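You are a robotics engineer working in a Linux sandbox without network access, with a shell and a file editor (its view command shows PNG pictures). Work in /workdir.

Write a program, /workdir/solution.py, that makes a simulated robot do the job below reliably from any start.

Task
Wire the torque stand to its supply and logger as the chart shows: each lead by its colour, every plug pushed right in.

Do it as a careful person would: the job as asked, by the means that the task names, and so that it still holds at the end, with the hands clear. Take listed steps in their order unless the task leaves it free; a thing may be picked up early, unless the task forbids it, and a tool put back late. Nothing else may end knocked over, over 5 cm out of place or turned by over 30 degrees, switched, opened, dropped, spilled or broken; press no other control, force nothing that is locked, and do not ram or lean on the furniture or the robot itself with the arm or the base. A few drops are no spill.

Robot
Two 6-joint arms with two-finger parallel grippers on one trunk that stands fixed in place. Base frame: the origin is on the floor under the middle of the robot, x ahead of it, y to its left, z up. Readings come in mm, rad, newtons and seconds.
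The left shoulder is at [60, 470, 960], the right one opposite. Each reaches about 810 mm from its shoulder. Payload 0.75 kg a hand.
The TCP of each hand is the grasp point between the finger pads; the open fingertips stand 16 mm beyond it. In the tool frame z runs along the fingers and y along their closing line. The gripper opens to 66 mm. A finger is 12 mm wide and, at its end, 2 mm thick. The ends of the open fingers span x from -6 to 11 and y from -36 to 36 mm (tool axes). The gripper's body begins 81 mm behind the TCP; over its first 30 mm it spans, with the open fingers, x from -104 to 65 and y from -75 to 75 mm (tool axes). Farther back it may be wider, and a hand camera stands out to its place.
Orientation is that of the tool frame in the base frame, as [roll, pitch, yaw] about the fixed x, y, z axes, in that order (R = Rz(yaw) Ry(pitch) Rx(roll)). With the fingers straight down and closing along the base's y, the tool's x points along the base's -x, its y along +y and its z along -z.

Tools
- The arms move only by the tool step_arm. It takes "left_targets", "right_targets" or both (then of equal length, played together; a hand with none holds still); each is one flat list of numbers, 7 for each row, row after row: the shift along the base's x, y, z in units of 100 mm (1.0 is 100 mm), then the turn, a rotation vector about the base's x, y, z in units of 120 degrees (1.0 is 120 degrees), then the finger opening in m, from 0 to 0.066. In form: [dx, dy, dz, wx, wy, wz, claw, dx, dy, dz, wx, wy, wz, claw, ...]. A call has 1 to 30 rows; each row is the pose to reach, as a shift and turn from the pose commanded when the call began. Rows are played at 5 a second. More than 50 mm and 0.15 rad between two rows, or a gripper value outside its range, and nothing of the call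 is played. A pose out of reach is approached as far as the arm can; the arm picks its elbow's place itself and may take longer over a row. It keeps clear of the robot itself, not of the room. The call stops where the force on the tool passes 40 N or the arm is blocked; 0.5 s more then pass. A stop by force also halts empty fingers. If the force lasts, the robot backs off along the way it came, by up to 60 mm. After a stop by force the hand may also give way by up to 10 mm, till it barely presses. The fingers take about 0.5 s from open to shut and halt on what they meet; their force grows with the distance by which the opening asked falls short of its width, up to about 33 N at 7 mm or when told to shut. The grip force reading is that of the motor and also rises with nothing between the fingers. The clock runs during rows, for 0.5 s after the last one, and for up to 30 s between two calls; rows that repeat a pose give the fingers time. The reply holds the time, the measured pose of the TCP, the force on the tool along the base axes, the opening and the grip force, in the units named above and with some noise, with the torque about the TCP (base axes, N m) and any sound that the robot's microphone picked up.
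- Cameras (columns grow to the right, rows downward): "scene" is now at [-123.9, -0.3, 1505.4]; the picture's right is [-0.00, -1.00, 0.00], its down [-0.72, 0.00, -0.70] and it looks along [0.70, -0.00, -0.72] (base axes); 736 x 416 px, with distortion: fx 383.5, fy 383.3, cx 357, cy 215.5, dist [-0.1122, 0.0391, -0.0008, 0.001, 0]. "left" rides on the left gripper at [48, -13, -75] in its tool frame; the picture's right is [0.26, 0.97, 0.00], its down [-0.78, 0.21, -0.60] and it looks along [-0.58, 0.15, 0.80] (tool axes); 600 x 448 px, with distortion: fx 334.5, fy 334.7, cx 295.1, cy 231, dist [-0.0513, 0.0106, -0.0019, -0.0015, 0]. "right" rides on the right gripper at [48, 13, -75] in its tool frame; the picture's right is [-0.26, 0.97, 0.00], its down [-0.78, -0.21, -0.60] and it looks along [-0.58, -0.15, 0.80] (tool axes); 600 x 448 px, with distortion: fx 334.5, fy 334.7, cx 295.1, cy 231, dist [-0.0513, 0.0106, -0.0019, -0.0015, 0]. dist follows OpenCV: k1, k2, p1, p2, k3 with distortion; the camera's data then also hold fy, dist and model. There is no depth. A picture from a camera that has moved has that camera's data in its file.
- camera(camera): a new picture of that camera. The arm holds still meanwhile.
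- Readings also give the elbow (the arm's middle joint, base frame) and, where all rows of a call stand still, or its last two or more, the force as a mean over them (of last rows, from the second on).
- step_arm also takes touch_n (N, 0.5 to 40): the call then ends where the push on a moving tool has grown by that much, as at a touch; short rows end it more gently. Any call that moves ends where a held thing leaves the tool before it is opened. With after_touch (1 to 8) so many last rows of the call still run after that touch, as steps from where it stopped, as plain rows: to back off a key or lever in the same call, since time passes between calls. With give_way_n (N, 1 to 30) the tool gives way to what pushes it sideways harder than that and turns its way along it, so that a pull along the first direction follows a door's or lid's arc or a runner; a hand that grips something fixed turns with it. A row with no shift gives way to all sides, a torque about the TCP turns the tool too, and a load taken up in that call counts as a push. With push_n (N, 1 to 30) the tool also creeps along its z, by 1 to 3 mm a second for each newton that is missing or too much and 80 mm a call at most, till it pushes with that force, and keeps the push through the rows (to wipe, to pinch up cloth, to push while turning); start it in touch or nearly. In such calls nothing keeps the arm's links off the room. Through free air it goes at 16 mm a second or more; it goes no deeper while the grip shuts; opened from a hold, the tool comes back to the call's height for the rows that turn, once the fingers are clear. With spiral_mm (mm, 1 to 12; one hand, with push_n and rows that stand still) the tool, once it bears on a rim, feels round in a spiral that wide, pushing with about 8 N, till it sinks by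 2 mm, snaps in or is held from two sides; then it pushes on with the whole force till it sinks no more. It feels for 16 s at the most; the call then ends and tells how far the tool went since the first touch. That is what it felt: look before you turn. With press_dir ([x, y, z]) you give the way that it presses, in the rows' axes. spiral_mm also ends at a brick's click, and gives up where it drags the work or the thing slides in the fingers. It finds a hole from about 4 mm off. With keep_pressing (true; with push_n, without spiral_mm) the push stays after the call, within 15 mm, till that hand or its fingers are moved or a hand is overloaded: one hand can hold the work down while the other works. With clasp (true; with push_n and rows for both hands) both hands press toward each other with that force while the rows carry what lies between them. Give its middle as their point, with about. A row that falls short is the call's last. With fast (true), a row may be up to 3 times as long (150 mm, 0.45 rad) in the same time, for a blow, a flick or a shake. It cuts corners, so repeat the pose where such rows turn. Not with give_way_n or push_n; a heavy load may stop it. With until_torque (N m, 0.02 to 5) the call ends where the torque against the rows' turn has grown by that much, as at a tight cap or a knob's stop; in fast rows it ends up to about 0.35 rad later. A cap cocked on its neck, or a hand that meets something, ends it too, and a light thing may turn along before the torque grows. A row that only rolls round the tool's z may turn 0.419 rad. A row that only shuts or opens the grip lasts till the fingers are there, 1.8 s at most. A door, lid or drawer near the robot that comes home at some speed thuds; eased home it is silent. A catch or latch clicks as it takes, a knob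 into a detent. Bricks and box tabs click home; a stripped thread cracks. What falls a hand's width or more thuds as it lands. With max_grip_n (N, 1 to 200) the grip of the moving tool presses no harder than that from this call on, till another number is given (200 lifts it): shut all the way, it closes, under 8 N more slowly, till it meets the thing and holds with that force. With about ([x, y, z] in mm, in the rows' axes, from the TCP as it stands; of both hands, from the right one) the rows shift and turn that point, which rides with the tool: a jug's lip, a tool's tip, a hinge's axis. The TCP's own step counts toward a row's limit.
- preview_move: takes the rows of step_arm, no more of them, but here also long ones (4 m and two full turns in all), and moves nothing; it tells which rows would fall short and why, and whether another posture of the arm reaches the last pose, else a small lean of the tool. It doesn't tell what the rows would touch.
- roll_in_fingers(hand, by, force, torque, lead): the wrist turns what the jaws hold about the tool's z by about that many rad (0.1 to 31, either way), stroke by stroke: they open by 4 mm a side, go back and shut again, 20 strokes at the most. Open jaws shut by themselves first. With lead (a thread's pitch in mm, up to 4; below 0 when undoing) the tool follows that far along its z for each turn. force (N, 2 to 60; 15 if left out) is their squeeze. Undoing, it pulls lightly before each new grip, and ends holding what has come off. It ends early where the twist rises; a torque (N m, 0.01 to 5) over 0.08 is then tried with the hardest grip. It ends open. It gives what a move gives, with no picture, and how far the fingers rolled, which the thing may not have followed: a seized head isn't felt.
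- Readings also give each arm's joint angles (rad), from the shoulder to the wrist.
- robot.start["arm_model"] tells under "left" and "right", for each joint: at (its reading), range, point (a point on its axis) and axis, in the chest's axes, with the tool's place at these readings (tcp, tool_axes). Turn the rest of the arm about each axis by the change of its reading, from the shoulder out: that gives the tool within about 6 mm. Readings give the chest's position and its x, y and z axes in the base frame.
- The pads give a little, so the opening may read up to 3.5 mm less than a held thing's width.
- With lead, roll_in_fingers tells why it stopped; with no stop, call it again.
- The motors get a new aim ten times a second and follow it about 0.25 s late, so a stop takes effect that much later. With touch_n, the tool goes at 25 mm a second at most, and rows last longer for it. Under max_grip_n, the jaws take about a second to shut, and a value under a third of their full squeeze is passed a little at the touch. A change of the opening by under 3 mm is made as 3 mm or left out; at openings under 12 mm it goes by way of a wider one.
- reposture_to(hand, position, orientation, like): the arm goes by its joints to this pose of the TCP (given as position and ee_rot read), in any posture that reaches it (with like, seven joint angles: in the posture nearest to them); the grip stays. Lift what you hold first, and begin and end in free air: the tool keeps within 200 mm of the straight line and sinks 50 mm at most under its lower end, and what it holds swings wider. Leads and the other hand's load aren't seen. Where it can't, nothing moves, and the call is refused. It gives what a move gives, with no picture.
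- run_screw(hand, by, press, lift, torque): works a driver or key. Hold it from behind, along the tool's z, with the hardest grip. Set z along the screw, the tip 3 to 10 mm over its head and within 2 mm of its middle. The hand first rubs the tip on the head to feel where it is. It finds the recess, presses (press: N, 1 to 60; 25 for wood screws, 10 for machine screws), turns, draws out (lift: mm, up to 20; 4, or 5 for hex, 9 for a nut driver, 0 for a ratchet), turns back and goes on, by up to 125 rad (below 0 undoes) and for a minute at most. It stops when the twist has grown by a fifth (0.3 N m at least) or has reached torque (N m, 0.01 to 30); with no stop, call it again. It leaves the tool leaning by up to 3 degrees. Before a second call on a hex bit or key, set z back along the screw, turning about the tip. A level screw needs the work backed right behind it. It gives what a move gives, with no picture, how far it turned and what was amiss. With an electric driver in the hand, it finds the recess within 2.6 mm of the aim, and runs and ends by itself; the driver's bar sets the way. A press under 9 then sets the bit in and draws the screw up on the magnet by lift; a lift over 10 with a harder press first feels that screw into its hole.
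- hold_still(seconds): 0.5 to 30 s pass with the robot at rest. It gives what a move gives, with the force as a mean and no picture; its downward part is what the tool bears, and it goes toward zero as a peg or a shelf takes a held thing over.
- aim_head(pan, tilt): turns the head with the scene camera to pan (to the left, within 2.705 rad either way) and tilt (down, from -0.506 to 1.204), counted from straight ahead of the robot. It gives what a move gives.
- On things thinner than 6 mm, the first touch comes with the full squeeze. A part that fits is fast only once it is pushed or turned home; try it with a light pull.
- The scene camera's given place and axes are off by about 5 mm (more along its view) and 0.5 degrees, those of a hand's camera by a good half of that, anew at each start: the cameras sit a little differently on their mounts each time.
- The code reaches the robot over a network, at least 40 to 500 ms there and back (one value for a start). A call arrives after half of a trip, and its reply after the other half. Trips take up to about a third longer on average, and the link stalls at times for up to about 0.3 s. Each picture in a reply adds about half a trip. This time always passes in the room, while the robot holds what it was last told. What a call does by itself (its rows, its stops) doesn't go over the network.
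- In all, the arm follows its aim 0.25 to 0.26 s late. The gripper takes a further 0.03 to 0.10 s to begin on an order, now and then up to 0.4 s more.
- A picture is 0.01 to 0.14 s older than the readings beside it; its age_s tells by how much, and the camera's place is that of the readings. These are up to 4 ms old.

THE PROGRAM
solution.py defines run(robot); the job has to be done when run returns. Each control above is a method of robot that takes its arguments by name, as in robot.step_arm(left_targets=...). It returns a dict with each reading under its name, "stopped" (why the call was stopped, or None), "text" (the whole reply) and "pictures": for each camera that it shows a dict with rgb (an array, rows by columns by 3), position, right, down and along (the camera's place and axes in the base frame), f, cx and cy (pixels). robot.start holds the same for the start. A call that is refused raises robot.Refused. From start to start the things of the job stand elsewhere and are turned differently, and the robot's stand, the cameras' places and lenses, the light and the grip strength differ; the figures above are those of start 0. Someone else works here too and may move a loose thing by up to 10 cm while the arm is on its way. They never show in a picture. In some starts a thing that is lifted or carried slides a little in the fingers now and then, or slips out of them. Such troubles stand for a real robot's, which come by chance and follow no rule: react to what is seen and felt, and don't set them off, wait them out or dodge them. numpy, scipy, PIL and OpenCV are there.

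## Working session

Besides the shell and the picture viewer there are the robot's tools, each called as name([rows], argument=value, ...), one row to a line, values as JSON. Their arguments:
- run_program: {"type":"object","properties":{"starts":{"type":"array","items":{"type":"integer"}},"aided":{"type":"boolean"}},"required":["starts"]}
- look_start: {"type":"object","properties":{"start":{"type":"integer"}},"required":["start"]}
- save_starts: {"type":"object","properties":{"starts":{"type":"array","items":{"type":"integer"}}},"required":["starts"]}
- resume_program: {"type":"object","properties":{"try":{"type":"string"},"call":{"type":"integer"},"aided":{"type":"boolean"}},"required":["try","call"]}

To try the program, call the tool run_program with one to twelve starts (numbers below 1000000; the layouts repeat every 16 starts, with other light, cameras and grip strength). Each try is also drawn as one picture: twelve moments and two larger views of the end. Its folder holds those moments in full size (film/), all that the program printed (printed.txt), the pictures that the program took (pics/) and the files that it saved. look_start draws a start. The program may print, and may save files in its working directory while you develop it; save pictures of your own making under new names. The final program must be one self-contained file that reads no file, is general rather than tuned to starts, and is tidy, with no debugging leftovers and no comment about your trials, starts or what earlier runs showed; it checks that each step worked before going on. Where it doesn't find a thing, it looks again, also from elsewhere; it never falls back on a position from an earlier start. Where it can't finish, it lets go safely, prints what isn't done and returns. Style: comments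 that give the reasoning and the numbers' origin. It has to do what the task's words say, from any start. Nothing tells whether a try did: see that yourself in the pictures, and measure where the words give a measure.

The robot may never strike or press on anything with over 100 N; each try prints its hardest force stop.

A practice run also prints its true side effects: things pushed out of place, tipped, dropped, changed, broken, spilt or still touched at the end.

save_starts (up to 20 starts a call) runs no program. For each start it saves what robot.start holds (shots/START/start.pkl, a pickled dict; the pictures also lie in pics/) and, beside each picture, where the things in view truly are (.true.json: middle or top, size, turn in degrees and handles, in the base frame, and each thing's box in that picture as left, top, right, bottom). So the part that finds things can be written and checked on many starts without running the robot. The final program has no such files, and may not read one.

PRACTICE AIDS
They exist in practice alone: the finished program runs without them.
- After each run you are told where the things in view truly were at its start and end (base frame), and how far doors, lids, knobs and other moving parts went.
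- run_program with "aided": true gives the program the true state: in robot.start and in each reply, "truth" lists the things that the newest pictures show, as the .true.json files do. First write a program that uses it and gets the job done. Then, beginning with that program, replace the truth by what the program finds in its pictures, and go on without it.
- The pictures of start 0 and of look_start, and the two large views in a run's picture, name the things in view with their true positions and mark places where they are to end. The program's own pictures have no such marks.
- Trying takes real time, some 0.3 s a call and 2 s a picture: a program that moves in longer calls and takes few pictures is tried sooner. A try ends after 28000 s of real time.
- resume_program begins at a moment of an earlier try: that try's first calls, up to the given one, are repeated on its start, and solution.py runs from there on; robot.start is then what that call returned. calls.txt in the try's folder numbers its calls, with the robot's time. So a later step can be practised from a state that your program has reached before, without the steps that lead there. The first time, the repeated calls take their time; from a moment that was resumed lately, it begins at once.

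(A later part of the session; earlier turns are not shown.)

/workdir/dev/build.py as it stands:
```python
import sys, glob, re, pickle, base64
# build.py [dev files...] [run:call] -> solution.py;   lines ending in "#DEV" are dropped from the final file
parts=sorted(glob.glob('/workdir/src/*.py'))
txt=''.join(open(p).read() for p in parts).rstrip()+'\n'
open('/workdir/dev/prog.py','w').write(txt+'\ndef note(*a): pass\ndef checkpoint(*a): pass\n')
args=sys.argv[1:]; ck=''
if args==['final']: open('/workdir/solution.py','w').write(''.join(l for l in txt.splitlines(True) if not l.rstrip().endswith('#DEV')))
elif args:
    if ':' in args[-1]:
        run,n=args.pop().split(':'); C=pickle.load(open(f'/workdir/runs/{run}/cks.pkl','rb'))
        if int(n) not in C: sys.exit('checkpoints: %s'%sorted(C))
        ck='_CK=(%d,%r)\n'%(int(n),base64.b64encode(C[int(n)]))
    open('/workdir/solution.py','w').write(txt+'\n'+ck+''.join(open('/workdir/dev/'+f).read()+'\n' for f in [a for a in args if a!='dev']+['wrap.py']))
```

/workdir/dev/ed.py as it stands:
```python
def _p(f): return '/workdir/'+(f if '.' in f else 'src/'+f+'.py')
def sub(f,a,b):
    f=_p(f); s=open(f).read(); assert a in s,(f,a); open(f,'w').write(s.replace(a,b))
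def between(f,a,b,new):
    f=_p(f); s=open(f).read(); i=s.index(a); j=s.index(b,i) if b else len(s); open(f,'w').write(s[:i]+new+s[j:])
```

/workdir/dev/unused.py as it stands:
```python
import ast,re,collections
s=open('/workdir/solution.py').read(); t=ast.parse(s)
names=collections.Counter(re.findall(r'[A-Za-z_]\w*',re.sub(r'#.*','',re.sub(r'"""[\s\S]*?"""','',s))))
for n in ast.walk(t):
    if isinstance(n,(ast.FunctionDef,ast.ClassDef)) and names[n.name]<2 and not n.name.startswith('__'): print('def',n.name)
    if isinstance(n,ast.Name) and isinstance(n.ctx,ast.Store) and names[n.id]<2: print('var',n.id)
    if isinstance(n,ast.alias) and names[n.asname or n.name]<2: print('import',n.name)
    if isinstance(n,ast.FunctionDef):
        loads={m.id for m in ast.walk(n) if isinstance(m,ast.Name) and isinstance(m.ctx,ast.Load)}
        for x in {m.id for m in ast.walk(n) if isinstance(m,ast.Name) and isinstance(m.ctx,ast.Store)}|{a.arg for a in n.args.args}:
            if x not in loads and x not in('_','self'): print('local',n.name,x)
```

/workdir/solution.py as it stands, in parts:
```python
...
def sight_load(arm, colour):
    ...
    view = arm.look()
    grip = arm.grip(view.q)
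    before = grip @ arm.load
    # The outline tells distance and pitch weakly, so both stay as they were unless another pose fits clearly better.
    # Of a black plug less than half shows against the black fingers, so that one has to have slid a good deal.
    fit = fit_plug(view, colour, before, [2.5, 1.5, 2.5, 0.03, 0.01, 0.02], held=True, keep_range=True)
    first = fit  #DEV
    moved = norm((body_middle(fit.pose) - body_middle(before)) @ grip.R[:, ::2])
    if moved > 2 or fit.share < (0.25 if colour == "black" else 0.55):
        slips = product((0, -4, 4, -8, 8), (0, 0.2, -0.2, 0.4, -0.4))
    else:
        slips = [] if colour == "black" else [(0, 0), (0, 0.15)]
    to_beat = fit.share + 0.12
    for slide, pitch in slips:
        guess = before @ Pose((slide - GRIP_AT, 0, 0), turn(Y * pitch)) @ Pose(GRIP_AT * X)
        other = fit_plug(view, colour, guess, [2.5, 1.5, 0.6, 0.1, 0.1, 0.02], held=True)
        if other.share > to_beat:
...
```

View /workdir/tmp/a.png

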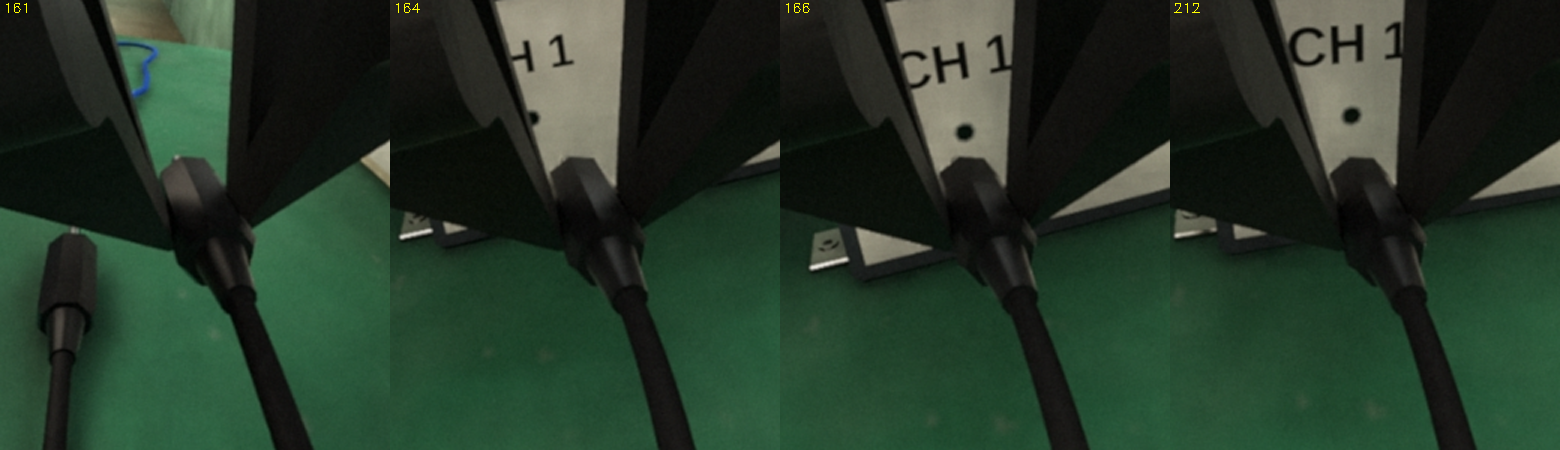

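```bash
cd /workdir/dev; cat > /tmp/e.py <<'E'
from ed import *
sub('85_hand','fit.share < (0.25 if colour == "black" else 0.55)','fit.share < (0.15 if colour == "black" else 0.55)')
E
PYTHONPATH=$PYTHONPATH:. python3 /tmp/e.py; cd ..; python3 dev/build.py final; python3 -c "import ast;ast.parse(open('solution.py').read())"; wc -l solution.py; awk 'length>120' solution.py; python3 dev/unused.py; grep -n -i -E "DEV|note\(|checkpoint|open\(|pickle|truth|trial|\btr(y|ies)\b[^:]|\bruns?\b|starts? [0-9]|earlier" solution.py | cut -c1-150; cat src/50_calib.py src/40_boxes.py | grep -v "#DEV"
```

```text
2019 solution.py
1494:        """Set the pin lightly against the panel, with a run-up that gets all joints moving. Gives the depth."""
1537:    def run(self):
1630:ORDER = ("black", "blue", "yellow", "red", "white")     # from the middle outward: each cord lies on the earlier ones
1760:        earlier = [other for other in ORDER[:ORDER.index(colour)] if SIDES.get(other) == SIDES[colour]]
1761:        return REAR_LANE if any(map(self.open_sockets, earlier)) else FRONT_LANE
1865:                Insertion(arm, colour, name, roll, room).run()
2011:def run(robot):

# ---------------------------------------------------------------- calibration

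# What the calibrated readings still miss from one posture to the next, as shifts and turns of the hand.
POSE_NOISE = np.array([0.4, 0.4, 0.4, 0.003, 0.003, 0.003])
PIXEL_NOISE = 0.2


class Calibration:
    """Finds the joints' zero errors, the cameras' mounts and the boxes' poses together, from views of the panels."""

    # How far each may be off: per arm six joints, the camera's shift and its turn, after the robot's
    # description; the row's x, y, z and yaw from the head's view; and each box's x, y and yaw in the row.
    SPREAD = np.r_[([0.04] * 6 + [5] * 3 + [0.007] * 3) * 2, [12, 12, 1.5, 0.02], [1, 1, 0.003] * 3]

    def __init__(self, arms, row):
        self.arms, self.first_row = arms, row
        self.sightings = []
        self.values = np.zeros(len(self.SPREAD))
        self.room = Room(self.unpack(self.values)[1])

    def unpack(self, values):
        values = values * self.SPREAD
        arms = {arm: (part[:6], arm.given_mount @ nudge(part[6:]))
                for arm, part in zip(self.arms, values[:24].reshape(2, 12))}
        row = self.first_row @ flat_pose(*values[24:28])
        boxes = [row @ flat_pose(x, box.place + y, 0, yaw)
                 for box, (x, y, yaw) in zip(BOXES, values[28:].reshape(3, 3))]
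        return arms, boxes

    def add(self, view, reach):
        """Take in the panels that a picture shows; tells which they are."""
        marks = dark_marks(view)
        found = {i: match for i, (box, pose) in enumerate(zip(BOXES, self.room.boxes))
                 if (match := match_panel(view, marks, box, pose, reach)) is not None}
        if found:
            # All marks of a view share the error of its pose, so that part of their misfit counts less.
            points = np.vstack([self.room.boxes[i](local) for i, (local, _) in found.items()])
            hand = view.arm.grip(view.q)
            spread = np.array([(view.project(points, hand @ nudge(six) @ hand.inverse() @ view.pose)
                                - view.project(points)).ravel() for six in np.diag(POSE_NOISE)])
            covariance = spread.T @ spread + PIXEL_NOISE ** 2 * np.eye(points.size // 3 * 2)
            self.sightings.append((view, found, np.linalg.inv(np.linalg.cholesky(covariance))))
            self.solve()
        return list(found)

    def misfits(self, values):
        arms, boxes = self.unpack(values)
        out = []
        for view, found, whiten in self.sightings:
            zero, mount = arms[view.arm]
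            pose = view.arm.chain.pose(view.q + zero) @ mount
            out.append(whiten @ np.concatenate([(view.project(boxes[i](local), pose) - pixels).ravel()
                                                for i, (local, pixels) in found.items()]))
        return out

    def solve(self):
        self.values = least_squares(lambda values: np.concatenate(self.misfits(values) + [values]),
                                    self.values, max_nfev=8).x
        arms, self.room.boxes = self.unpack(self.values)
        for arm, (zero, mount) in arms.items():
            arm.zero, arm.mount = zero, mount


def calibrate(arm, calibration):
    """Show the stand and the arm's own box to its camera from postures that differ as much as possible."""
    room = calibration.room
    # Where to aim: a box and a spot left of its middle (mirrored for the right arm), yaw, tilt and roll.
    aims = list(product(((1 - arm.side, 25), (1 - arm.side, -25), (1, 55), (1, 15)),
                        (0.0, -0.45, -0.9, 0.45), (0.8, 0.55, 0.3), (0.0, -0.4, 0.4)))

    def postures(distance, margin):
        for (box, spot), yaw, tilt, roll in aims:
            aim = room.boxes[box] @ flat_pose(0, spot * arm.side, 40 + margin / 2, yaw * arm.side)
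            grip = aim @ Pose((-distance, 0, 0), hand_axes(tilt, roll * arm.side))
            if room.clearance(grip(hand_points(66))) > margin:
                q = arm.joints_for(grip)
                if q is not None and arm.chain.room(q) > 0.1:
                    yield q

    tried, good = [], 0
    while good < 11 and len(tried) < 20:
        # Until two views have told where the panel is, the hand may be 25 mm from where it is thought.
        rough = good < 2
        choice = list(postures(125, 50) if rough else postures((60, 95)[good % 2], 20))
        if not choice:
            break
        # The three big joints turn through smaller angles than the wrist, so they count more.
        q = max(choice, key=lambda q: min((norm((q - old) * [4, 4, 4, 1, 2, 1]) for old in tried), default=0))
        tried.append(q)
        try:
            travel(arm, q, room, 30 if rough else 10, 25)
        except Trouble:
            continue
        good += bool(calibration.add(arm.look(), 45 if rough else 20))
    return good


# ---------------------------------------------------------------- finding the boxes


def panel_points(right_up):
    right_up = np.asarray(right_up, float).reshape(-1, 2)
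    return np.c_[np.zeros(len(right_up)), -right_up[:, 0], right_up[:, 1] + SOCKET_HEIGHT]


def box_pattern(box):
    """Points in a box's frame that look light (1) or dark (0) from the head: the panel and what borders it."""
    edge, top = box.half_width, box.height

    def patch(value, xs, ys, zs):
        grid = np.stack(np.meshgrid(xs, ys, zs), -1).reshape(-1, 3)
        return np.c_[grid, np.full(len(grid), value)]

    across = np.linspace(12 - edge, edge - 12, 9)
    parts = [patch(1, [0], across, [14, 25, 51]), patch(1, [0], [12 - edge, edge - 12], [20, 32, 42]),
             patch(0, [-3, -12], across, [0]), patch(0, [0], [-edge - 7, edge + 7], [10, 20, 30])]
    if box.name != "STAND":
        parts += [patch(0, [0], [22, 40, 58, 76], [93]), patch(1, [0], across[:4], [77])]
    parts.append(patch(box.name == "SUPPLY", [10, 25], across, [top]))
    return np.vstack(parts)


def grid(xs, ys):
    return np.stack(np.meshgrid(xs, ys), -1).reshape(-1, 2)


def find_row(view):
    """The pose of the row of boxes (that of the stand) from the head's picture, to about a centimetre, or None."""
    light = cv2.GaussianBlur(np.sqrt(view.rgb.min(2)), (0, 0), 0.8)
    patterns = [box_pattern(box) + [0, box.place, 0, 0] for box in BOXES]

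    def match(pattern, places, yaw):
        points = np.c_[places, np.full(len(places), BENCH_HEIGHT)][:, None] + pattern[:, :3] @ turn(Z * yaw).T
        seen = np.nan_to_num(view.sample(view.project(points), light))
        seen -= seen.mean(1, keepdims=True)
        wanted = pattern[:, 3] - pattern[:, 3].mean()
        return seen @ wanted / (norm(wanted) * np.sqrt((seen ** 2).sum(1) + len(wanted)))

    # First coarsely over all that the arms could reach, then finely round the best place.
    place, yaw = np.array([520.0, 0.0]), 0.0
    for places, yaws in ((grid(np.arange(-180, 181, 8), np.arange(-240, 241, 12)), np.arange(-0.4, 0.41, 0.025)),
                         (grid(np.arange(-12, 13, 1), np.arange(-16, 17, 1)), np.arange(-0.03, 0.031, 0.005))):
        score = np.array([np.mean([match(pattern, place + places, yaw + more) for pattern in patterns], 0)
                          for more in yaws])
        a, b = np.unravel_index(score.argmax(), score.shape)
        place, yaw = place + places[b], yaw + yaws[a]
    return flat_pose(*place, BENCH_HEIGHT, yaw) if score.max() > 0.6 else None


def dark_marks(view):
    """The centroids of small dark marks on a light, colourless ground: letters and sockets."""
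    grey = view.rgb.mean(2)
    disk = cv2.getStructuringElement(cv2.MORPH_ELLIPSE, (25, 25))
    ground = cv2.blur(cv2.morphologyEx(cv2.GaussianBlur(grey, (0, 0), 1), cv2.MORPH_CLOSE, disk), (5, 5))
    ink = np.clip((0.85 - grey / (ground + 1)) / 0.5, 0, 1)
    dark = grey < 0.6 * cv2.dilate(ground, np.ones((5, 5)))
    _, labels, stats, _ = cv2.connectedComponentsWithStats(dark.astype(np.uint8))
    marks = []
    for label, (x, y, w, h, area) in enumerate(stats):
        if not 8 <= area <= 1500 or max(w, h) > 70 or min(x, y, grey.shape[1] - x - w, grey.shape[0] - y - h) < 4:
            continue
        window = np.s_[y - 4:y + h + 4, x - 4:x + w + 4]
        own = (labels[window] == label).astype(np.uint8)
        near, wide = (cv2.dilate(own, np.ones((size, size))) > 0 for size in (3, 7))
        ring = view.rgb[window][wide & ~near & (labels[window] == 0)]
        if len(ring) < 5:
            continue
        around = np.median(ring, 0)
        if around.min() < 40 or around.min() < 0.7 * around.max():
            continue
        weight = ink[window] * near + 1e-9
        rows, columns = np.mgrid[window]
        marks.append((np.average(columns, weights=weight), np.average(rows, weights=weight)))
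    return np.array(marks).reshape(-1, 2)


def match_panel(view, marks, box, pose, reach):
    """Which of a panel's marks lie where in the picture, if the panel is within `reach` of `pose`; or None."""
    if len(marks) < 8:
        return None
    local = pose.inverse()
    eye, rays = local(view.pose.p), view.rays(marks) @ local.R.T
    flat = (eye - rays * (eye[0] / np.maximum(rays[:, :1], 1e-3)))[:, 1:] * [-1, 1] - [0, SOCKET_HEIGHT]
    tree = cKDTree(flat)
    # Every pairing of a seen mark with a known one votes for a shift, at several turns, sizes and shears.
    middle, best = box.marks.mean(0), (0,)
    for angle in np.arange(-0.1, 0.11, 0.02):
        for size in np.arange(0.88, 1.13, 0.02):
            for shear in (-0.07, 0.0, 0.07):
                known = middle + (box.marks - middle) @ (size * np.array([[1, angle], [shear - angle, 1]]))
                shifts = (flat[:, None] - known).reshape(-1, 2)
                shifts = shifts[np.abs(shifts).max(1) < reach]
                if len(shifts) > 6:
                    votes = np.maximum(0, 1 - ((shifts[:, None] - shifts) ** 2).sum(2) / 6).sum(1)
                    if votes.max() > best[0]:
                        best = (votes.max(), known + shifts[votes.argmax()])
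    if best[0] < 5.5:
        return None
    distance, index = tree.query(best[1])
    good, points, six = distance < 2, pose(panel_points(box.marks)), np.zeros(6)
    for gate in (3.0, 1.5, 0.7):
        six = robust_fit(lambda six: np.r_[
            (view.project(points[good], view.pose @ nudge(six)) - marks[index[good]]).ravel(),
            six / [50, 50, 50, 0.25, 0.25, 0.25]], six, gate / 2)
        distance, index = cKDTree(marks).query(view.project(points, view.pose @ nudge(six)))
        good = distance < gate
        if good.sum() < 8:
            return None
    return panel_points(box.marks)[good], marks[index[good]]
```

run_program(starts=[1604,3205,4806,6407,8008,9609,11210,12811,14412,16013,17614,19215])

```text
start 1604: the program ran to its end; ended at 1129 s after 631 calls; force stops 0; side effects: none; picture: runs/051_start1604/film.png
truly, at the start (base frame, mm): red lead middle [331.0, 461.0, 743.0]; red plug middle [319.0, 329.0, 746.0], turned 3.0 degrees; red plug middle [356.0, 331.0, 746.0], turned 3.0 degrees; blue lead middle [429.0, 393.0, 743.0]; blue plug middle [405.0, 258.0, 746.0], turned -2.0 degrees; blue plug middle [443.0, 256.0, 746.0], turned -2.0 degrees; black lead middle [362.0, 72.0, 742.0]; black plug middle [310.0, 231.0, 746.0], turned 12.0 degrees; black plug middle [348.0, 239.0, 746.0], turned 12.0 degrees; yellow lead middle [442.0, -258.0, 743.0]; yellow plug middle [388.0, -148.0, 746.0], turned 31.0 degrees; yellow plug middle [420.0, -128.0, 746.0], turned 31.0 degrees; white lead middle [340.0, -354.0, 743.0]; white plug middle [322.0, -221.0, 746.0], turned 0.0 degrees; white plug middle [360.0, -221.0, 746.0], turned 0.0 degrees
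truly, at the end (base frame, mm): red lead middle [345.0, 255.0, 763.0]; red plug middle [459.0, 370.0, 782.0], turned -90.0 degrees; red plug middle [459.0, 131.0, 782.0], turned -90.0 degrees; blue lead middle [377.0, 194.0, 759.0]; blue plug middle [459.0, 77.0, 782.0], turned 90.0 degrees; blue plug middle [459.0, 310.0, 782.0], turned 90.0 degrees; black lead middle [339.0, 50.0, 756.0]; black plug middle [462.0, 250.0, 782.0], turned -90.0 degrees; black plug middle [462.0, -150.0, 782.0], turned -90.0 degrees; yellow lead middle [344.0, -111.0, 760.0]; yellow plug middle [462.0, -31.0, 782.0], turned -90.0 degrees; yellow plug middle [462.0, -210.0, 782.0], turned -90.0 degrees; white lead middle [355.0, -123.0, 765.0]; white plug middle [462.0, 23.0, 782.0], turned -90.0 degrees; white plug middle [462.0, -270.0, 782.0], turned -90.0 degrees
all five leads are wired

start 3205: the program ran to its end; ended at 1358 s after 751 calls; force stops 1, the hardest at 40 N; side effects: none; picture: runs/051_start3205/film.png
truly, at the start (base frame, mm): red lead middle [377.0, 332.0, 743.0]; red plug middle [372.0, 200.0, 746.0], turned 6.0 degrees; red plug middle [409.0, 204.0, 746.0], turned 6.0 degrees; blue lead middle [478.0, 113.0, 743.0]; blue plug middle [429.0, -16.0, 746.0], turned -13.0 degrees; blue plug middle [466.0, -24.0, 746.0], turned -13.0 degrees; black lead middle [344.0, -197.0, 742.0]; black plug middle [336.0, -30.0, 746.0], turned -4.0 degrees; black plug middle [374.0, -33.0, 746.0], turned -4.0 degrees; yellow lead middle [472.0, -281.0, 744.0]; yellow plug middle [461.0, -154.0, 746.0], turned -3.0 degrees; yellow plug middle [499.0, -156.0, 746.0], turned -3.0 degrees; white lead middle [476.0, -389.0, 743.0]; white plug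 middle [454.0, -257.0, 746.0], turned 1.0 degrees; white plug middle [492.0, -256.0, 746.0], turned 1.0 degrees
truly, at the end (base frame, mm): red lead middle [394.0, 148.0, 760.0]; red plug middle [509.0, 31.0, 781.0], turned 89.0 degrees; red plug middle [509.0, 270.0, 782.0], turned 90.0 degrees; blue lead middle [388.0, 93.0, 759.0]; blue plug middle [509.0, -23.0, 782.0], turned 89.0 degrees; blue plug middle [509.0, 210.0, 782.0], turned 90.0 degrees; black lead middle [388.0, -48.0, 756.0]; black plug middle [512.0, 150.0, 782.0], turned -89.0 degrees; black plug middle [512.0, -250.0, 782.0], turned -90.0 degrees; yellow lead middle [393.0, -220.0, 758.0]; yellow plug middle [512.0, -131.0, 782.0], turned -90.0 degrees; yellow plug middle [512.0, -310.0, 782.0], turned -90.0 degrees; white lead middle [406.0, -224.0, 763.0]; white plug middle [512.0, -77.0, 782.0], turned -90.0 degrees; white plug middle [512.0, -370.0, 782.0], turned -90.0 degrees
the black plug doesn't go into LOGGER CH 1; laying it down again
all five leads are wired

start 4806: the program ran to its end; ended at 1143 s after 660 calls; force stops 0; side effects: none; picture: runs/051_start4806/film.png
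truly, at the start (base frame, mm): red lead middle [454.0, 379.0, 744.0]; red plug middle [379.0, 269.0, 746.0], turned -26.0 degrees; red plug middle [414.0, 252.0, 747.0], turned -26.0 degrees; blue lead middle [443.0, 276.0, 744.0]; blue plug middle [438.0, 138.0, 746.0], turned 35.0 degrees; blue plug middle [469.0, 159.0, 746.0], turned 35.0 degrees; black lead middle [388.0, -20.0, 742.0]; black plug middle [344.0, 141.0, 746.0], turned 8.0 degrees; black plug middle [382.0, 147.0, 746.0], turned 8.0 degrees; yellow lead middle [447.0, -233.0, 743.0]; yellow plug middle [433.0, -103.0, 746.0], turned -6.0 degrees; yellow plug middle [471.0, -107.0, 746.0], turned -6.0 degrees; white lead middle [411.0, -367.0, 743.0]; white plug middle [373.0, -238.0, 746.0], turned 8.0 degrees; white plug middle [411.0, -232.0, 746.0], turned 8.0 degrees
truly, at the end (base frame, mm): red lead middle [394.0, 198.0, 760.0]; red plug middle [509.0, 81.0, 782.0], turned 90.0 degrees; red plug middle [509.0, 320.0, 782.0], turned 90.0 degrees; blue lead middle [396.0, 173.0, 762.0]; blue plug middle [509.0, 27.0, 782.0], turned 89.0 degrees; blue plug middle [510.0, 260.0, 782.0], turned 90.0 degrees; black lead middle [388.0, 2.0, 755.0]; black plug middle [512.0, 200.0, 782.0], turned -89.0 degrees; black plug middle [512.0, -200.0, 782.0], turned -90.0 degrees; yellow lead middle [396.0, -182.0, 757.0]; yellow plug middle [512.0, -81.0, 782.0], turned -90.0 degrees; yellow plug middle [512.0, -260.0, 782.0], turned -90.0 degrees; white lead middle [410.0, -169.0, 769.0]; white plug middle [511.0, -320.0, 782.0], turned -89.0 degrees; white plug middle [512.0, -27.0, 782.0], turned -89.0 degrees
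the fingers missed the white plug or caught a cord with it; looking again
all five leads are wired

start 6407: the program ran to its end; ended at 1401 s after 639 calls; force stops 0; side effects: none; picture: runs/051_start6407/film.png
truly, at the start (base frame, mm): red lead middle [255.0, 450.0, 743.0]; red plug middle [272.0, 319.0, 746.0], turned 16.0 degrees; red plug middle [309.0, 329.0, 746.0], turned 16.0 degrees; blue lead middle [384.0, 332.0, 743.0]; blue plug middle [342.0, 202.0, 746.0], turned -10.0 degrees; blue plug middle [379.0, 195.0, 746.0], turned -10.0 degrees; black lead middle [286.0, 12.0, 742.0]; black plug middle [264.0, 173.0, 746.0], turned 11.0 degrees; black plug middle [302.0, 181.0, 746.0], turned 11.0 degrees; yellow lead middle [394.0, -141.0, 743.0]; yellow plug middle [342.0, -33.0, 746.0], turned 35.0 degrees; yellow plug middle [373.0, -11.0, 746.0], turned 35.0 degrees; white lead middle [316.0, -330.0, 743.0]; white plug middle [276.0, -202.0, 746.0], turned 9.0 degrees; white plug middle [314.0, -196.0, 746.0], turned 9.0 degrees
truly, at the end (base frame, mm): red lead middle [298.0, 248.0, 766.0]; red plug middle [410.0, 131.0, 782.0], turned 90.0 degrees; red plug middle [409.0, 370.0, 781.0], turned 89.0 degrees; blue lead middle [288.0, 195.0, 759.0]; blue plug middle [409.0, 77.0, 782.0], turned 90.0 degrees; blue plug middle [409.0, 310.0, 782.0], turned 90.0 degrees; black lead middle [288.0, 53.0, 756.0]; black plug middle [412.0, 250.0, 782.0], turned -90.0 degrees; black plug middle [412.0, -150.0, 782.0], turned -90.0 degrees; yellow lead middle [294.0, -109.0, 761.0]; yellow plug middle [412.0, -31.0, 782.0], turned -90.0 degrees; yellow plug middle [412.0, -210.0, 782.0], turned -90.0 degrees; white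 lead middle [306.0, -124.0, 760.0]; white plug middle [412.0, 23.0, 782.0], turned -89.0 degrees; white plug middle [412.0, -270.0, 782.0], turned -90.0 degrees
all five leads are wired

start 8008: the program ran to its end; ended at 1149 s after 632 calls; force stops 0; side effects: none; picture: runs/051_start8008/film.png
truly, at the start (base frame, mm): red lead middle [340.0, 351.0, 743.0]; red plug middle [337.0, 218.0, 746.0], turned 7.0 degrees; red plug middle [375.0, 223.0, 746.0], turned 7.0 degrees; blue lead middle [450.0, 316.0, 743.0]; blue plug middle [430.0, 180.0, 746.0], turned 0.0 degrees; blue plug middle [468.0, 180.0, 746.0], turned 0.0 degrees; black lead middle [411.0, -132.0, 742.0]; black plug middle [440.0, 0.0, 746.0], turned 22.0 degrees; black plug middle [476.0, 15.0, 746.0], turned 22.0 degrees; yellow lead middle [419.0, -251.0, 743.0]; yellow plug middle [440.0, -122.0, 747.0], turned -30.0 degrees; yellow plug middle [473.0, -140.0, 746.0], turned -30.0 degrees; white lead middle [363.0, -407.0, 743.0]; white plug middle [344.0, -274.0, 746.0], turned 0.0 degrees; white plug middle [382.0, -274.0, 746.0], turned 0.0 degrees
truly, at the end (base frame, mm): red lead middle [394.0, 200.0, 761.0]; red plug middle [509.0, 81.0, 782.0], turned 90.0 degrees; red plug middle [509.0, 320.0, 782.0], turned 90.0 degrees; blue lead middle [388.0, 143.0, 759.0]; blue plug middle [509.0, 27.0, 782.0], turned 89.0 degrees; blue plug middle [510.0, 260.0, 782.0], turned 90.0 degrees; black lead middle [393.0, 9.0, 756.0]; black plug middle [512.0, 200.0, 782.0], turned -91.0 degrees; black plug middle [512.0, -200.0, 782.0], turned -90.0 degrees; yellow lead middle [394.0, -181.0, 759.0]; yellow plug middle [512.0, -81.0, 782.0], turned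 -90.0 degrees; yellow plug middle [512.0, -260.0, 782.0], turned -90.0 degrees; white lead middle [405.0, -173.0, 764.0]; white plug middle [512.0, -27.0, 782.0], turned -89.0 degrees; white plug middle [512.0, -320.0, 782.0], turned -90.0 degrees
all five leads are wired

start 9609: the program ran to its end; ended at 1085 s after 642 calls; force stops 0; side effects: none; picture: runs/051_start9609/film.png
truly, at the start (base frame, mm): red lead middle [345.0, 442.0, 743.0]; red plug middle [301.0, 318.0, 746.0], turned -11.0 degrees; red plug middle [338.0, 310.0, 746.0], turned -11.0 degrees; blue lead middle [442.0, 356.0, 743.0]; blue plug middle [416.0, 222.0, 746.0], turned -3.0 degrees; blue plug middle [453.0, 219.0, 746.0], turned -3.0 degrees; black lead middle [331.0, -16.0, 742.0]; black plug middle [350.0, 149.0, 746.0], turned -10.0 degrees; black plug middle [388.0, 143.0, 746.0], turned -10.0 degrees; yellow lead middle [442.0, -222.0, 743.0]; yellow plug middle [394.0, -104.0, 746.0], turned 18.0 degrees; yellow plug middle [430.0, -92.0, 746.0], turned 18.0 degrees; white lead middle [339.0, -293.0, 743.0]; white plug middle [298.0, -165.0, 746.0], turned 10.0 degrees; white plug middle [335.0, -158.0, 746.0], turned 10.0 degrees
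truly, at the end (base frame, mm): red lead middle [343.0, 300.0, 761.0]; red plug middle [459.0, 181.0, 782.0], turned 90.0 degrees; red plug middle [459.0, 420.0, 782.0], turned 90.0 degrees; blue lead middle [338.0, 243.0, 758.0]; blue plug middle [459.0, 127.0, 782.0], turned 89.0 degrees; blue plug middle [459.0, 360.0, 782.0], turned 90.0 degrees; black lead middle [337.0, 102.0, 758.0]; black plug middle [462.0, 300.0, 782.0], turned -89.0 degrees; black plug middle [462.0, -100.0, 782.0], turned -90.0 degrees; yellow lead middle [343.0, -66.0, 761.0]; yellow plug middle [462.0, 19.0, 782.0], turned -90.0 degrees; yellow plug middle [462.0, -160.0, 782.0], turned -90.0 degrees; white lead middle [355.0, -73.0, 766.0]; white plug middle [462.0, 73.0, 782.0], turned -89.0 degrees; white plug middle [462.0, -220.0, 782.0], turned -90.0 degrees
all five leads are wired

start 11210: the program ran to its end; ended at 1191 s after 613 calls; force stops 0; side effects: none; picture: runs/051_start11210/film.png
truly, at the start (base frame, mm): red lead middle [371.0, 368.0, 743.0]; red plug middle [313.0, 248.0, 746.0], turned -17.0 degrees; red plug middle [350.0, 237.0, 746.0], turned -17.0 degrees; blue lead middle [432.0, 192.0, 743.0]; blue plug middle [407.0, 57.0, 746.0], turned -2.0 degrees; blue plug middle [445.0, 55.0, 746.0], turned -2.0 degrees; black lead middle [247.0, -91.0, 717.0]; black plug middle [327.0, 47.0, 747.0], turned -35.0 degrees; black plug middle [356.0, 24.0, 746.0], turned -40.0 degrees; yellow lead middle [340.0, -174.0, 743.0]; yellow plug middle [381.0, -51.0, 746.0], turned -27.0 degrees; yellow plug middle [415.0, -68.0, 746.0], turned -27.0 degrees; white lead middle [337.0, -412.0, 743.0]; white plug middle [315.0, -280.0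, 746.0], turned 1.0 degrees; white plug middle [353.0, -279.0, 746.0], turned 1.0 degrees
truly, at the end (base frame, mm): red lead middle [344.0, 201.0, 762.0]; red plug middle [459.0, 81.0, 782.0], turned 90.0 degrees; red plug middle [460.0, 320.0, 782.0], turned 90.0 degrees; blue lead middle [338.0, 143.0, 759.0]; blue plug middle [459.0, 27.0, 782.0], turned 90.0 degrees; blue plug middle [459.0, 260.0, 782.0], turned 91.0 degrees; black lead middle [337.0, 1.0, 757.0]; black plug middle [462.0, 200.0, 782.0], turned -90.0 degrees; black plug middle [462.0, -200.0, 782.0], turned -90.0 degrees; yellow lead middle [342.0, -171.0, 761.0]; yellow plug middle [462.0, -81.0, 782.0], turned -90.0 degrees; yellow plug middle [462.0, -260.0, 782.0], turned -90.0 degrees; white lead middle [356.0, -173.0, 761.0]; white plug middle [462.0, -27.0, 782.0], turned -89.0 degrees; white plug middle [462.0, -320.0, 782.0], turned -90.0 degrees
all five leads are wired

start 12811: the program ran to its end; ended at 1158 s after 630 calls; force stops 0; side effects: none; picture: runs/051_start12811/film.png
truly, at the start (base frame, mm): red lead middle [299.0, 395.0, 743.0]; red plug middle [263.0, 268.0, 746.0], turned -7.0 degrees; red plug middle [301.0, 263.0, 746.0], turned -7.0 degrees; blue lead middle [395.0, 203.0, 743.0]; blue plug middle [347.0, 85.0, 746.0], turned -33.0 degrees; blue plug middle [379.0, 65.0, 746.0], turned -33.0 degrees; black lead middle [318.0, -9.0, 742.0]; black plug middle [283.0, 154.0, 746.0], turned 6.0 degrees; black plug middle [321.0, 158.0, 746.0], turned 6.0 degrees; yellow lead middle [367.0, -311.0, 743.0]; yellow plug middle [330.0, -187.0, 746.0], turned 8.0 degrees; yellow plug middle [368.0, -181.0, 746.0], turned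 8.0 degrees; white lead middle [302.0, -402.0, 743.0]; white plug middle [268.0, -272.0, 746.0], turned 6.0 degrees; white plug middle [306.0, -268.0, 746.0], turned 6.0 degrees
truly, at the end (base frame, mm): red lead middle [294.0, 202.0, 761.0]; red plug middle [409.0, 81.0, 781.0], turned 89.0 degrees; red plug middle [409.0, 320.0, 782.0], turned 90.0 degrees; blue lead middle [290.0, 133.0, 758.0]; blue plug middle [409.0, 27.0, 782.0], turned 89.0 degrees; blue plug middle [409.0, 260.0, 782.0], turned 91.0 degrees; black lead middle [288.0, 1.0, 756.0]; black plug middle [412.0, 200.0, 782.0], turned -90.0 degrees; black plug middle [412.0, -200.0, 782.0], turned -90.0 degrees; yellow lead middle [293.0, -171.0, 759.0]; yellow plug middle [412.0, -81.0, 782.0], turned -90.0 degrees; yellow plug middle [412.0, -260.0, 782.0], turned -90.0 degrees; white lead middle [305.0, -174.0, 764.0]; white plug middle [412.0, -27.0, 782.0], turned -90.0 degrees; white plug middle [412.0, -320.0, 782.0], turned -90.0 degrees
all five leads are wired

start 14412: the program ran to its end; ended at 1228 s after 633 calls; force stops 0; side effects: none; picture: runs/051_start14412/film.png
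truly, at the start (base frame, mm): red lead middle [270.0, 388.0, 741.0]; red plug middle [315.0, 263.0, 746.0], turned 28.0 degrees; red plug middle [348.0, 281.0, 746.0], turned 28.0 degrees; blue lead middle [441.0, 324.0, 743.0]; blue plug middle [400.0, 194.0, 746.0], turned -14.0 degrees; blue plug middle [437.0, 185.0, 746.0], turned -14.0 degrees; black lead middle [380.0, -153.0, 743.0]; black plug middle [402.0, 13.0, 746.0], turned -14.0 degrees; black plug middle [439.0, 3.0, 746.0], turned -13.0 degrees; yellow lead middle [425.0, -221.0, 743.0]; yellow plug middle [386.0, -97.0, 746.0], turned 9.0 degrees; yellow plug middle [431.0, -91.0, 746.0], turned 3.0 degrees; white lead middle [344.0, -347.0, 743.0]; white plug middle [327.0, -214.0, 746.0], turned -1.0 degrees; white plug middle [363.0, -215.0, 747.0], turned -1.0 degrees
truly, at the end (base frame, mm): red lead middle [344.0, 200.0, 760.0]; red plug middle [459.0, 81.0, 782.0], turned 90.0 degrees; red plug middle [460.0, 320.0, 782.0], turned 90.0 degrees; blue lead middle [339.0, 142.0, 758.0]; blue plug middle [459.0, 27.0, 781.0], turned 89.0 degrees; blue plug middle [459.0, 260.0, 782.0], turned 90.0 degrees; black lead middle [341.0, 2.0, 755.0]; black plug middle [461.0, 200.0, 782.0], turned -90.0 degrees; black plug middle [462.0, -200.0, 782.0], turned -90.0 degrees; yellow lead middle [342.0, -171.0, 761.0]; yellow plug middle [462.0, -81.0, 782.0], turned -90.0 degrees; yellow plug middle [462.0, -260.0, 782.0], turned -90.0 degrees; white lead middle [356.0, -174.0, 760.0]; white plug middle [462.0, -27.0, 782.0], turned -89.0 degrees; white plug middle [462.0, -320.0, 782.0], turned -90.0 degrees
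all five leads are wired

start 16013: the program ran to its end; ended at 1182 s after 646 calls; force stops 0; side effects: none; picture: runs/051_start16013/film.png
truly, at the start (base frame, mm): red lead middle [340.0, 335.0, 743.0]; red plug middle [350.0, 203.0, 746.0], turned 12.0 degrees; red plug middle [387.0, 211.0, 746.0], turned 12.0 degrees; blue lead middle [473.0, 131.0, 743.0]; blue plug middle [428.0, 3.0, 746.0], turned -16.0 degrees; blue plug middle [465.0, -8.0, 746.0], turned -16.0 degrees; black lead middle [398.0, -49.0, 742.0]; black plug middle [350.0, 104.0, 746.0], turned 25.0 degrees; black plug middle [384.0, 120.0, 746.0], turned 25.0 degrees; yellow lead middle [426.0, -314.0, 743.0]; yellow plug middle [434.0, -183.0, 746.0], turned -14.0 degrees; yellow plug middle [471.0, -193.0, 746.0], turned -14.0 degrees; white lead middle [367.0, -461.0, 743.0]; white plug middle [347.0, -329.0, 746.0], turned 0.0 degrees; white plug middle [385.0, -328.0, 746.0], turned 0.0 degrees
truly, at the end (base frame, mm): red lead middle [394.0, 149.0, 761.0]; red plug middle [510.0, 31.0, 782.0], turned 90.0 degrees; red plug middle [509.0, 270.0, 782.0], turned 90.0 degrees; blue lead middle [388.0, 90.0, 759.0]; blue plug middle [509.0, -23.0, 781.0], turned 89.0 degrees; blue plug middle [509.0, 210.0, 782.0], turned 90.0 degrees; black lead middle [388.0, -46.0, 756.0]; black plug middle [512.0, 150.0, 782.0], turned -90.0 degrees; black plug middle [512.0, -250.0, 782.0], turned -90.0 degrees; yellow lead middle [393.0, -224.0, 759.0]; yellow plug middle [512.0, -131.0, 782.0], turned -90.0 degrees; yellow plug middle [512.0, -310.0, 782.0], turned -90.0 degrees; white lead middle [406.0, -223.0, 764.0]; white plug middle [512.0, -77.0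, 782.0], turned -90.0 degrees; white plug middle [512.0, -370.0, 782.0], turned -90.0 degrees
the fingers missed the red cord or caught more than it; looking again
all five leads are wired

start 17614: the program ran to its end; ended at 1283 s after 646 calls; force stops 0; side effects: none; picture: runs/051_start17614/film.png
truly, at the start (base frame, mm): red lead middle [337.0, 382.0, 743.0]; red plug middle [293.0, 257.0, 746.0], turned -11.0 degrees; red plug middle [331.0, 250.0, 746.0], turned -11.0 degrees; blue lead middle [421.0, 277.0, 743.0]; blue plug middle [397.0, 141.0, 746.0], turned -2.0 degrees; blue plug middle [435.0, 140.0, 746.0], turned -2.0 degrees; black lead middle [291.0, 8.0, 742.0]; black plug middle [289.0, 175.0, 746.0], turned -6.0 degrees; black plug middle [327.0, 171.0, 746.0], turned -6.0 degrees; yellow lead middle [443.0, -284.0, 743.0]; yellow plug middle [393.0, -171.0, 746.0], turned 29.0 degrees; yellow plug middle [426.0, -153.0, 746.0], turned 29.0 degrees; white lead middle [336.0, -363.0, 743.0]; white plug middle [300.0, -234.0, 746.0], turned 8.0 degrees; white plug middle [337.0, -229.0, 746.0], turned 8.0 degrees
truly, at the end (base frame, mm): red lead middle [343.0, 200.0, 763.0]; red plug middle [459.0, 81.0, 782.0], turned 90.0 degrees; red plug middle [459.0, 320.0, 783.0], turned 90.0 degrees; blue lead middle [338.0, 143.0, 759.0]; blue plug middle [459.0, 27.0, 782.0], turned 89.0 degrees; blue plug middle [459.0, 260.0, 782.0], turned 91.0 degrees; black lead middle [337.0, 1.0, 758.0]; black plug middle [462.0, 200.0, 782.0], turned -89.0 degrees; black plug middle [462.0, -200.0, 782.0], turned -90.0 degrees; yellow lead middle [344.0, -161.0, 761.0]; yellow plug middle [462.0, -81.0, 782.0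], turned -90.0 degrees; yellow plug middle [462.0, -260.0, 782.0], turned -90.0 degrees; white lead middle [356.0, -172.0, 765.0]; white plug middle [462.0, -27.0, 782.0], turned 90.0 degrees; white plug middle [462.0, -320.0, 782.0], turned -90.0 degrees
no black plug where one was seen; looking again
all five leads are wired

start 19215: the program ran to its end; ended at 1037 s after 624 calls; force stops 0; side effects: none; picture: runs/051_start19215/film.png
truly, at the start (base frame, mm): red lead middle [401.0, 342.0, 743.0]; red plug middle [327.0, 233.0, 746.0], turned -26.0 degrees; red plug middle [361.0, 216.0, 746.0], turned -26.0 degrees; blue lead middle [433.0, 274.0, 744.0]; blue plug middle [394.0, 144.0, 746.0], turned -12.0 degrees; blue plug middle [432.0, 137.0, 746.0], turned -12.0 degrees; black lead middle [315.0, -91.0, 742.0]; black plug middle [340.0, 51.0, 746.0], turned 5.0 degrees; black plug middle [378.0, 54.0, 746.0], turned 5.0 degrees; yellow lead middle [395.0, -193.0, 743.0]; yellow plug middle [380.0, -64.0, 746.0], turned -2.0 degrees; yellow plug middle [418.0, -66.0, 746.0], turned -2.0 degrees; white lead middle [289.0, -349.0, 743.0]; white plug middle [295.0, -215.0, 746.0], turned -11.0 degrees; white plug middle [332.0, -222.0, 746.0], turned -11.0 degrees
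truly, at the end (base frame, mm): red lead middle [344.0, 200.0, 761.0]; red plug middle [459.0, 81.0, 782.0], turned 90.0 degrees; red plug middle [459.0, 320.0, 782.0], turned 90.0 degrees; blue lead middle [336.0, 141.0, 758.0]; blue plug middle [459.0, 27.0, 781.0], turned 89.0 degrees; blue plug middle [459.0, 260.0, 782.0], turned 90.0 degrees; black lead middle [351.0, 11.0, 756.0]; black plug middle [462.0, 200.0, 782.0], turned -90.0 degrees; black plug middle [462.0, -200.0, 782.0], turned -90.0 degrees; yellow lead middle [343.0, -171.0, 759.0]; yellow plug middle [462.0, -81.0, 782.0], turned -90.0 degrees; yellow plug middle [462.0, -260.0, 782.0], turned -90.0 degrees; white lead middle [355.0, -173.0, 764.0]; white plug middle [462.0, -27.0, 782.0], turned -90.0 degrees; white plug middle [462.0, -320.0, 782.0], turned -90.0 degrees
all five leads are wired
```

```bash
cd /workdir; cp solution.py bak/final_051.py; ls runs/051_start4806; tail -3 runs/051_start4806/calls.txt | cut -c1-200; grep -i -E "stop|left the|thud|slip" runs/051_*/calls.txt | cut -c1-200 | head; python3 - <<'E'
import glob,cv2,numpy as np
rows=[]
for s in (4806,14412):
    f=[x for x in sorted(glob.glob(f'runs/051_start{s}/pics/*.png'),key=lambda f:int(f.split('/')[-1].split('_')[0])) if 'scene' not in x][-10:]
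    ims=[]
    for k in (2,5,7,8,9):
        im=cv2.resize(cv2.imread(f[k])[::-1,::-1][240:400,225:385],None,fx=2,fy=2,interpolation=cv2.INTER_CUBIC).copy()
        cv2.putText(im,f'{s} '+['','','MON','','','TORQUE','','CH1','CH2','CH3'][k],(3,14),0,.5,(0,255,255),1); ims.append(im)
    rows.append(np.hstack(ims))
cv2.imwrite('tmp/b.png',np.vstack(rows))
E
```

```text
calls.txt
film
film.png
pics
printed.txt
solution.py
658 1138.6 s camera
659 1142.2 s step_arm
660 1143.1 s reposture_to
```

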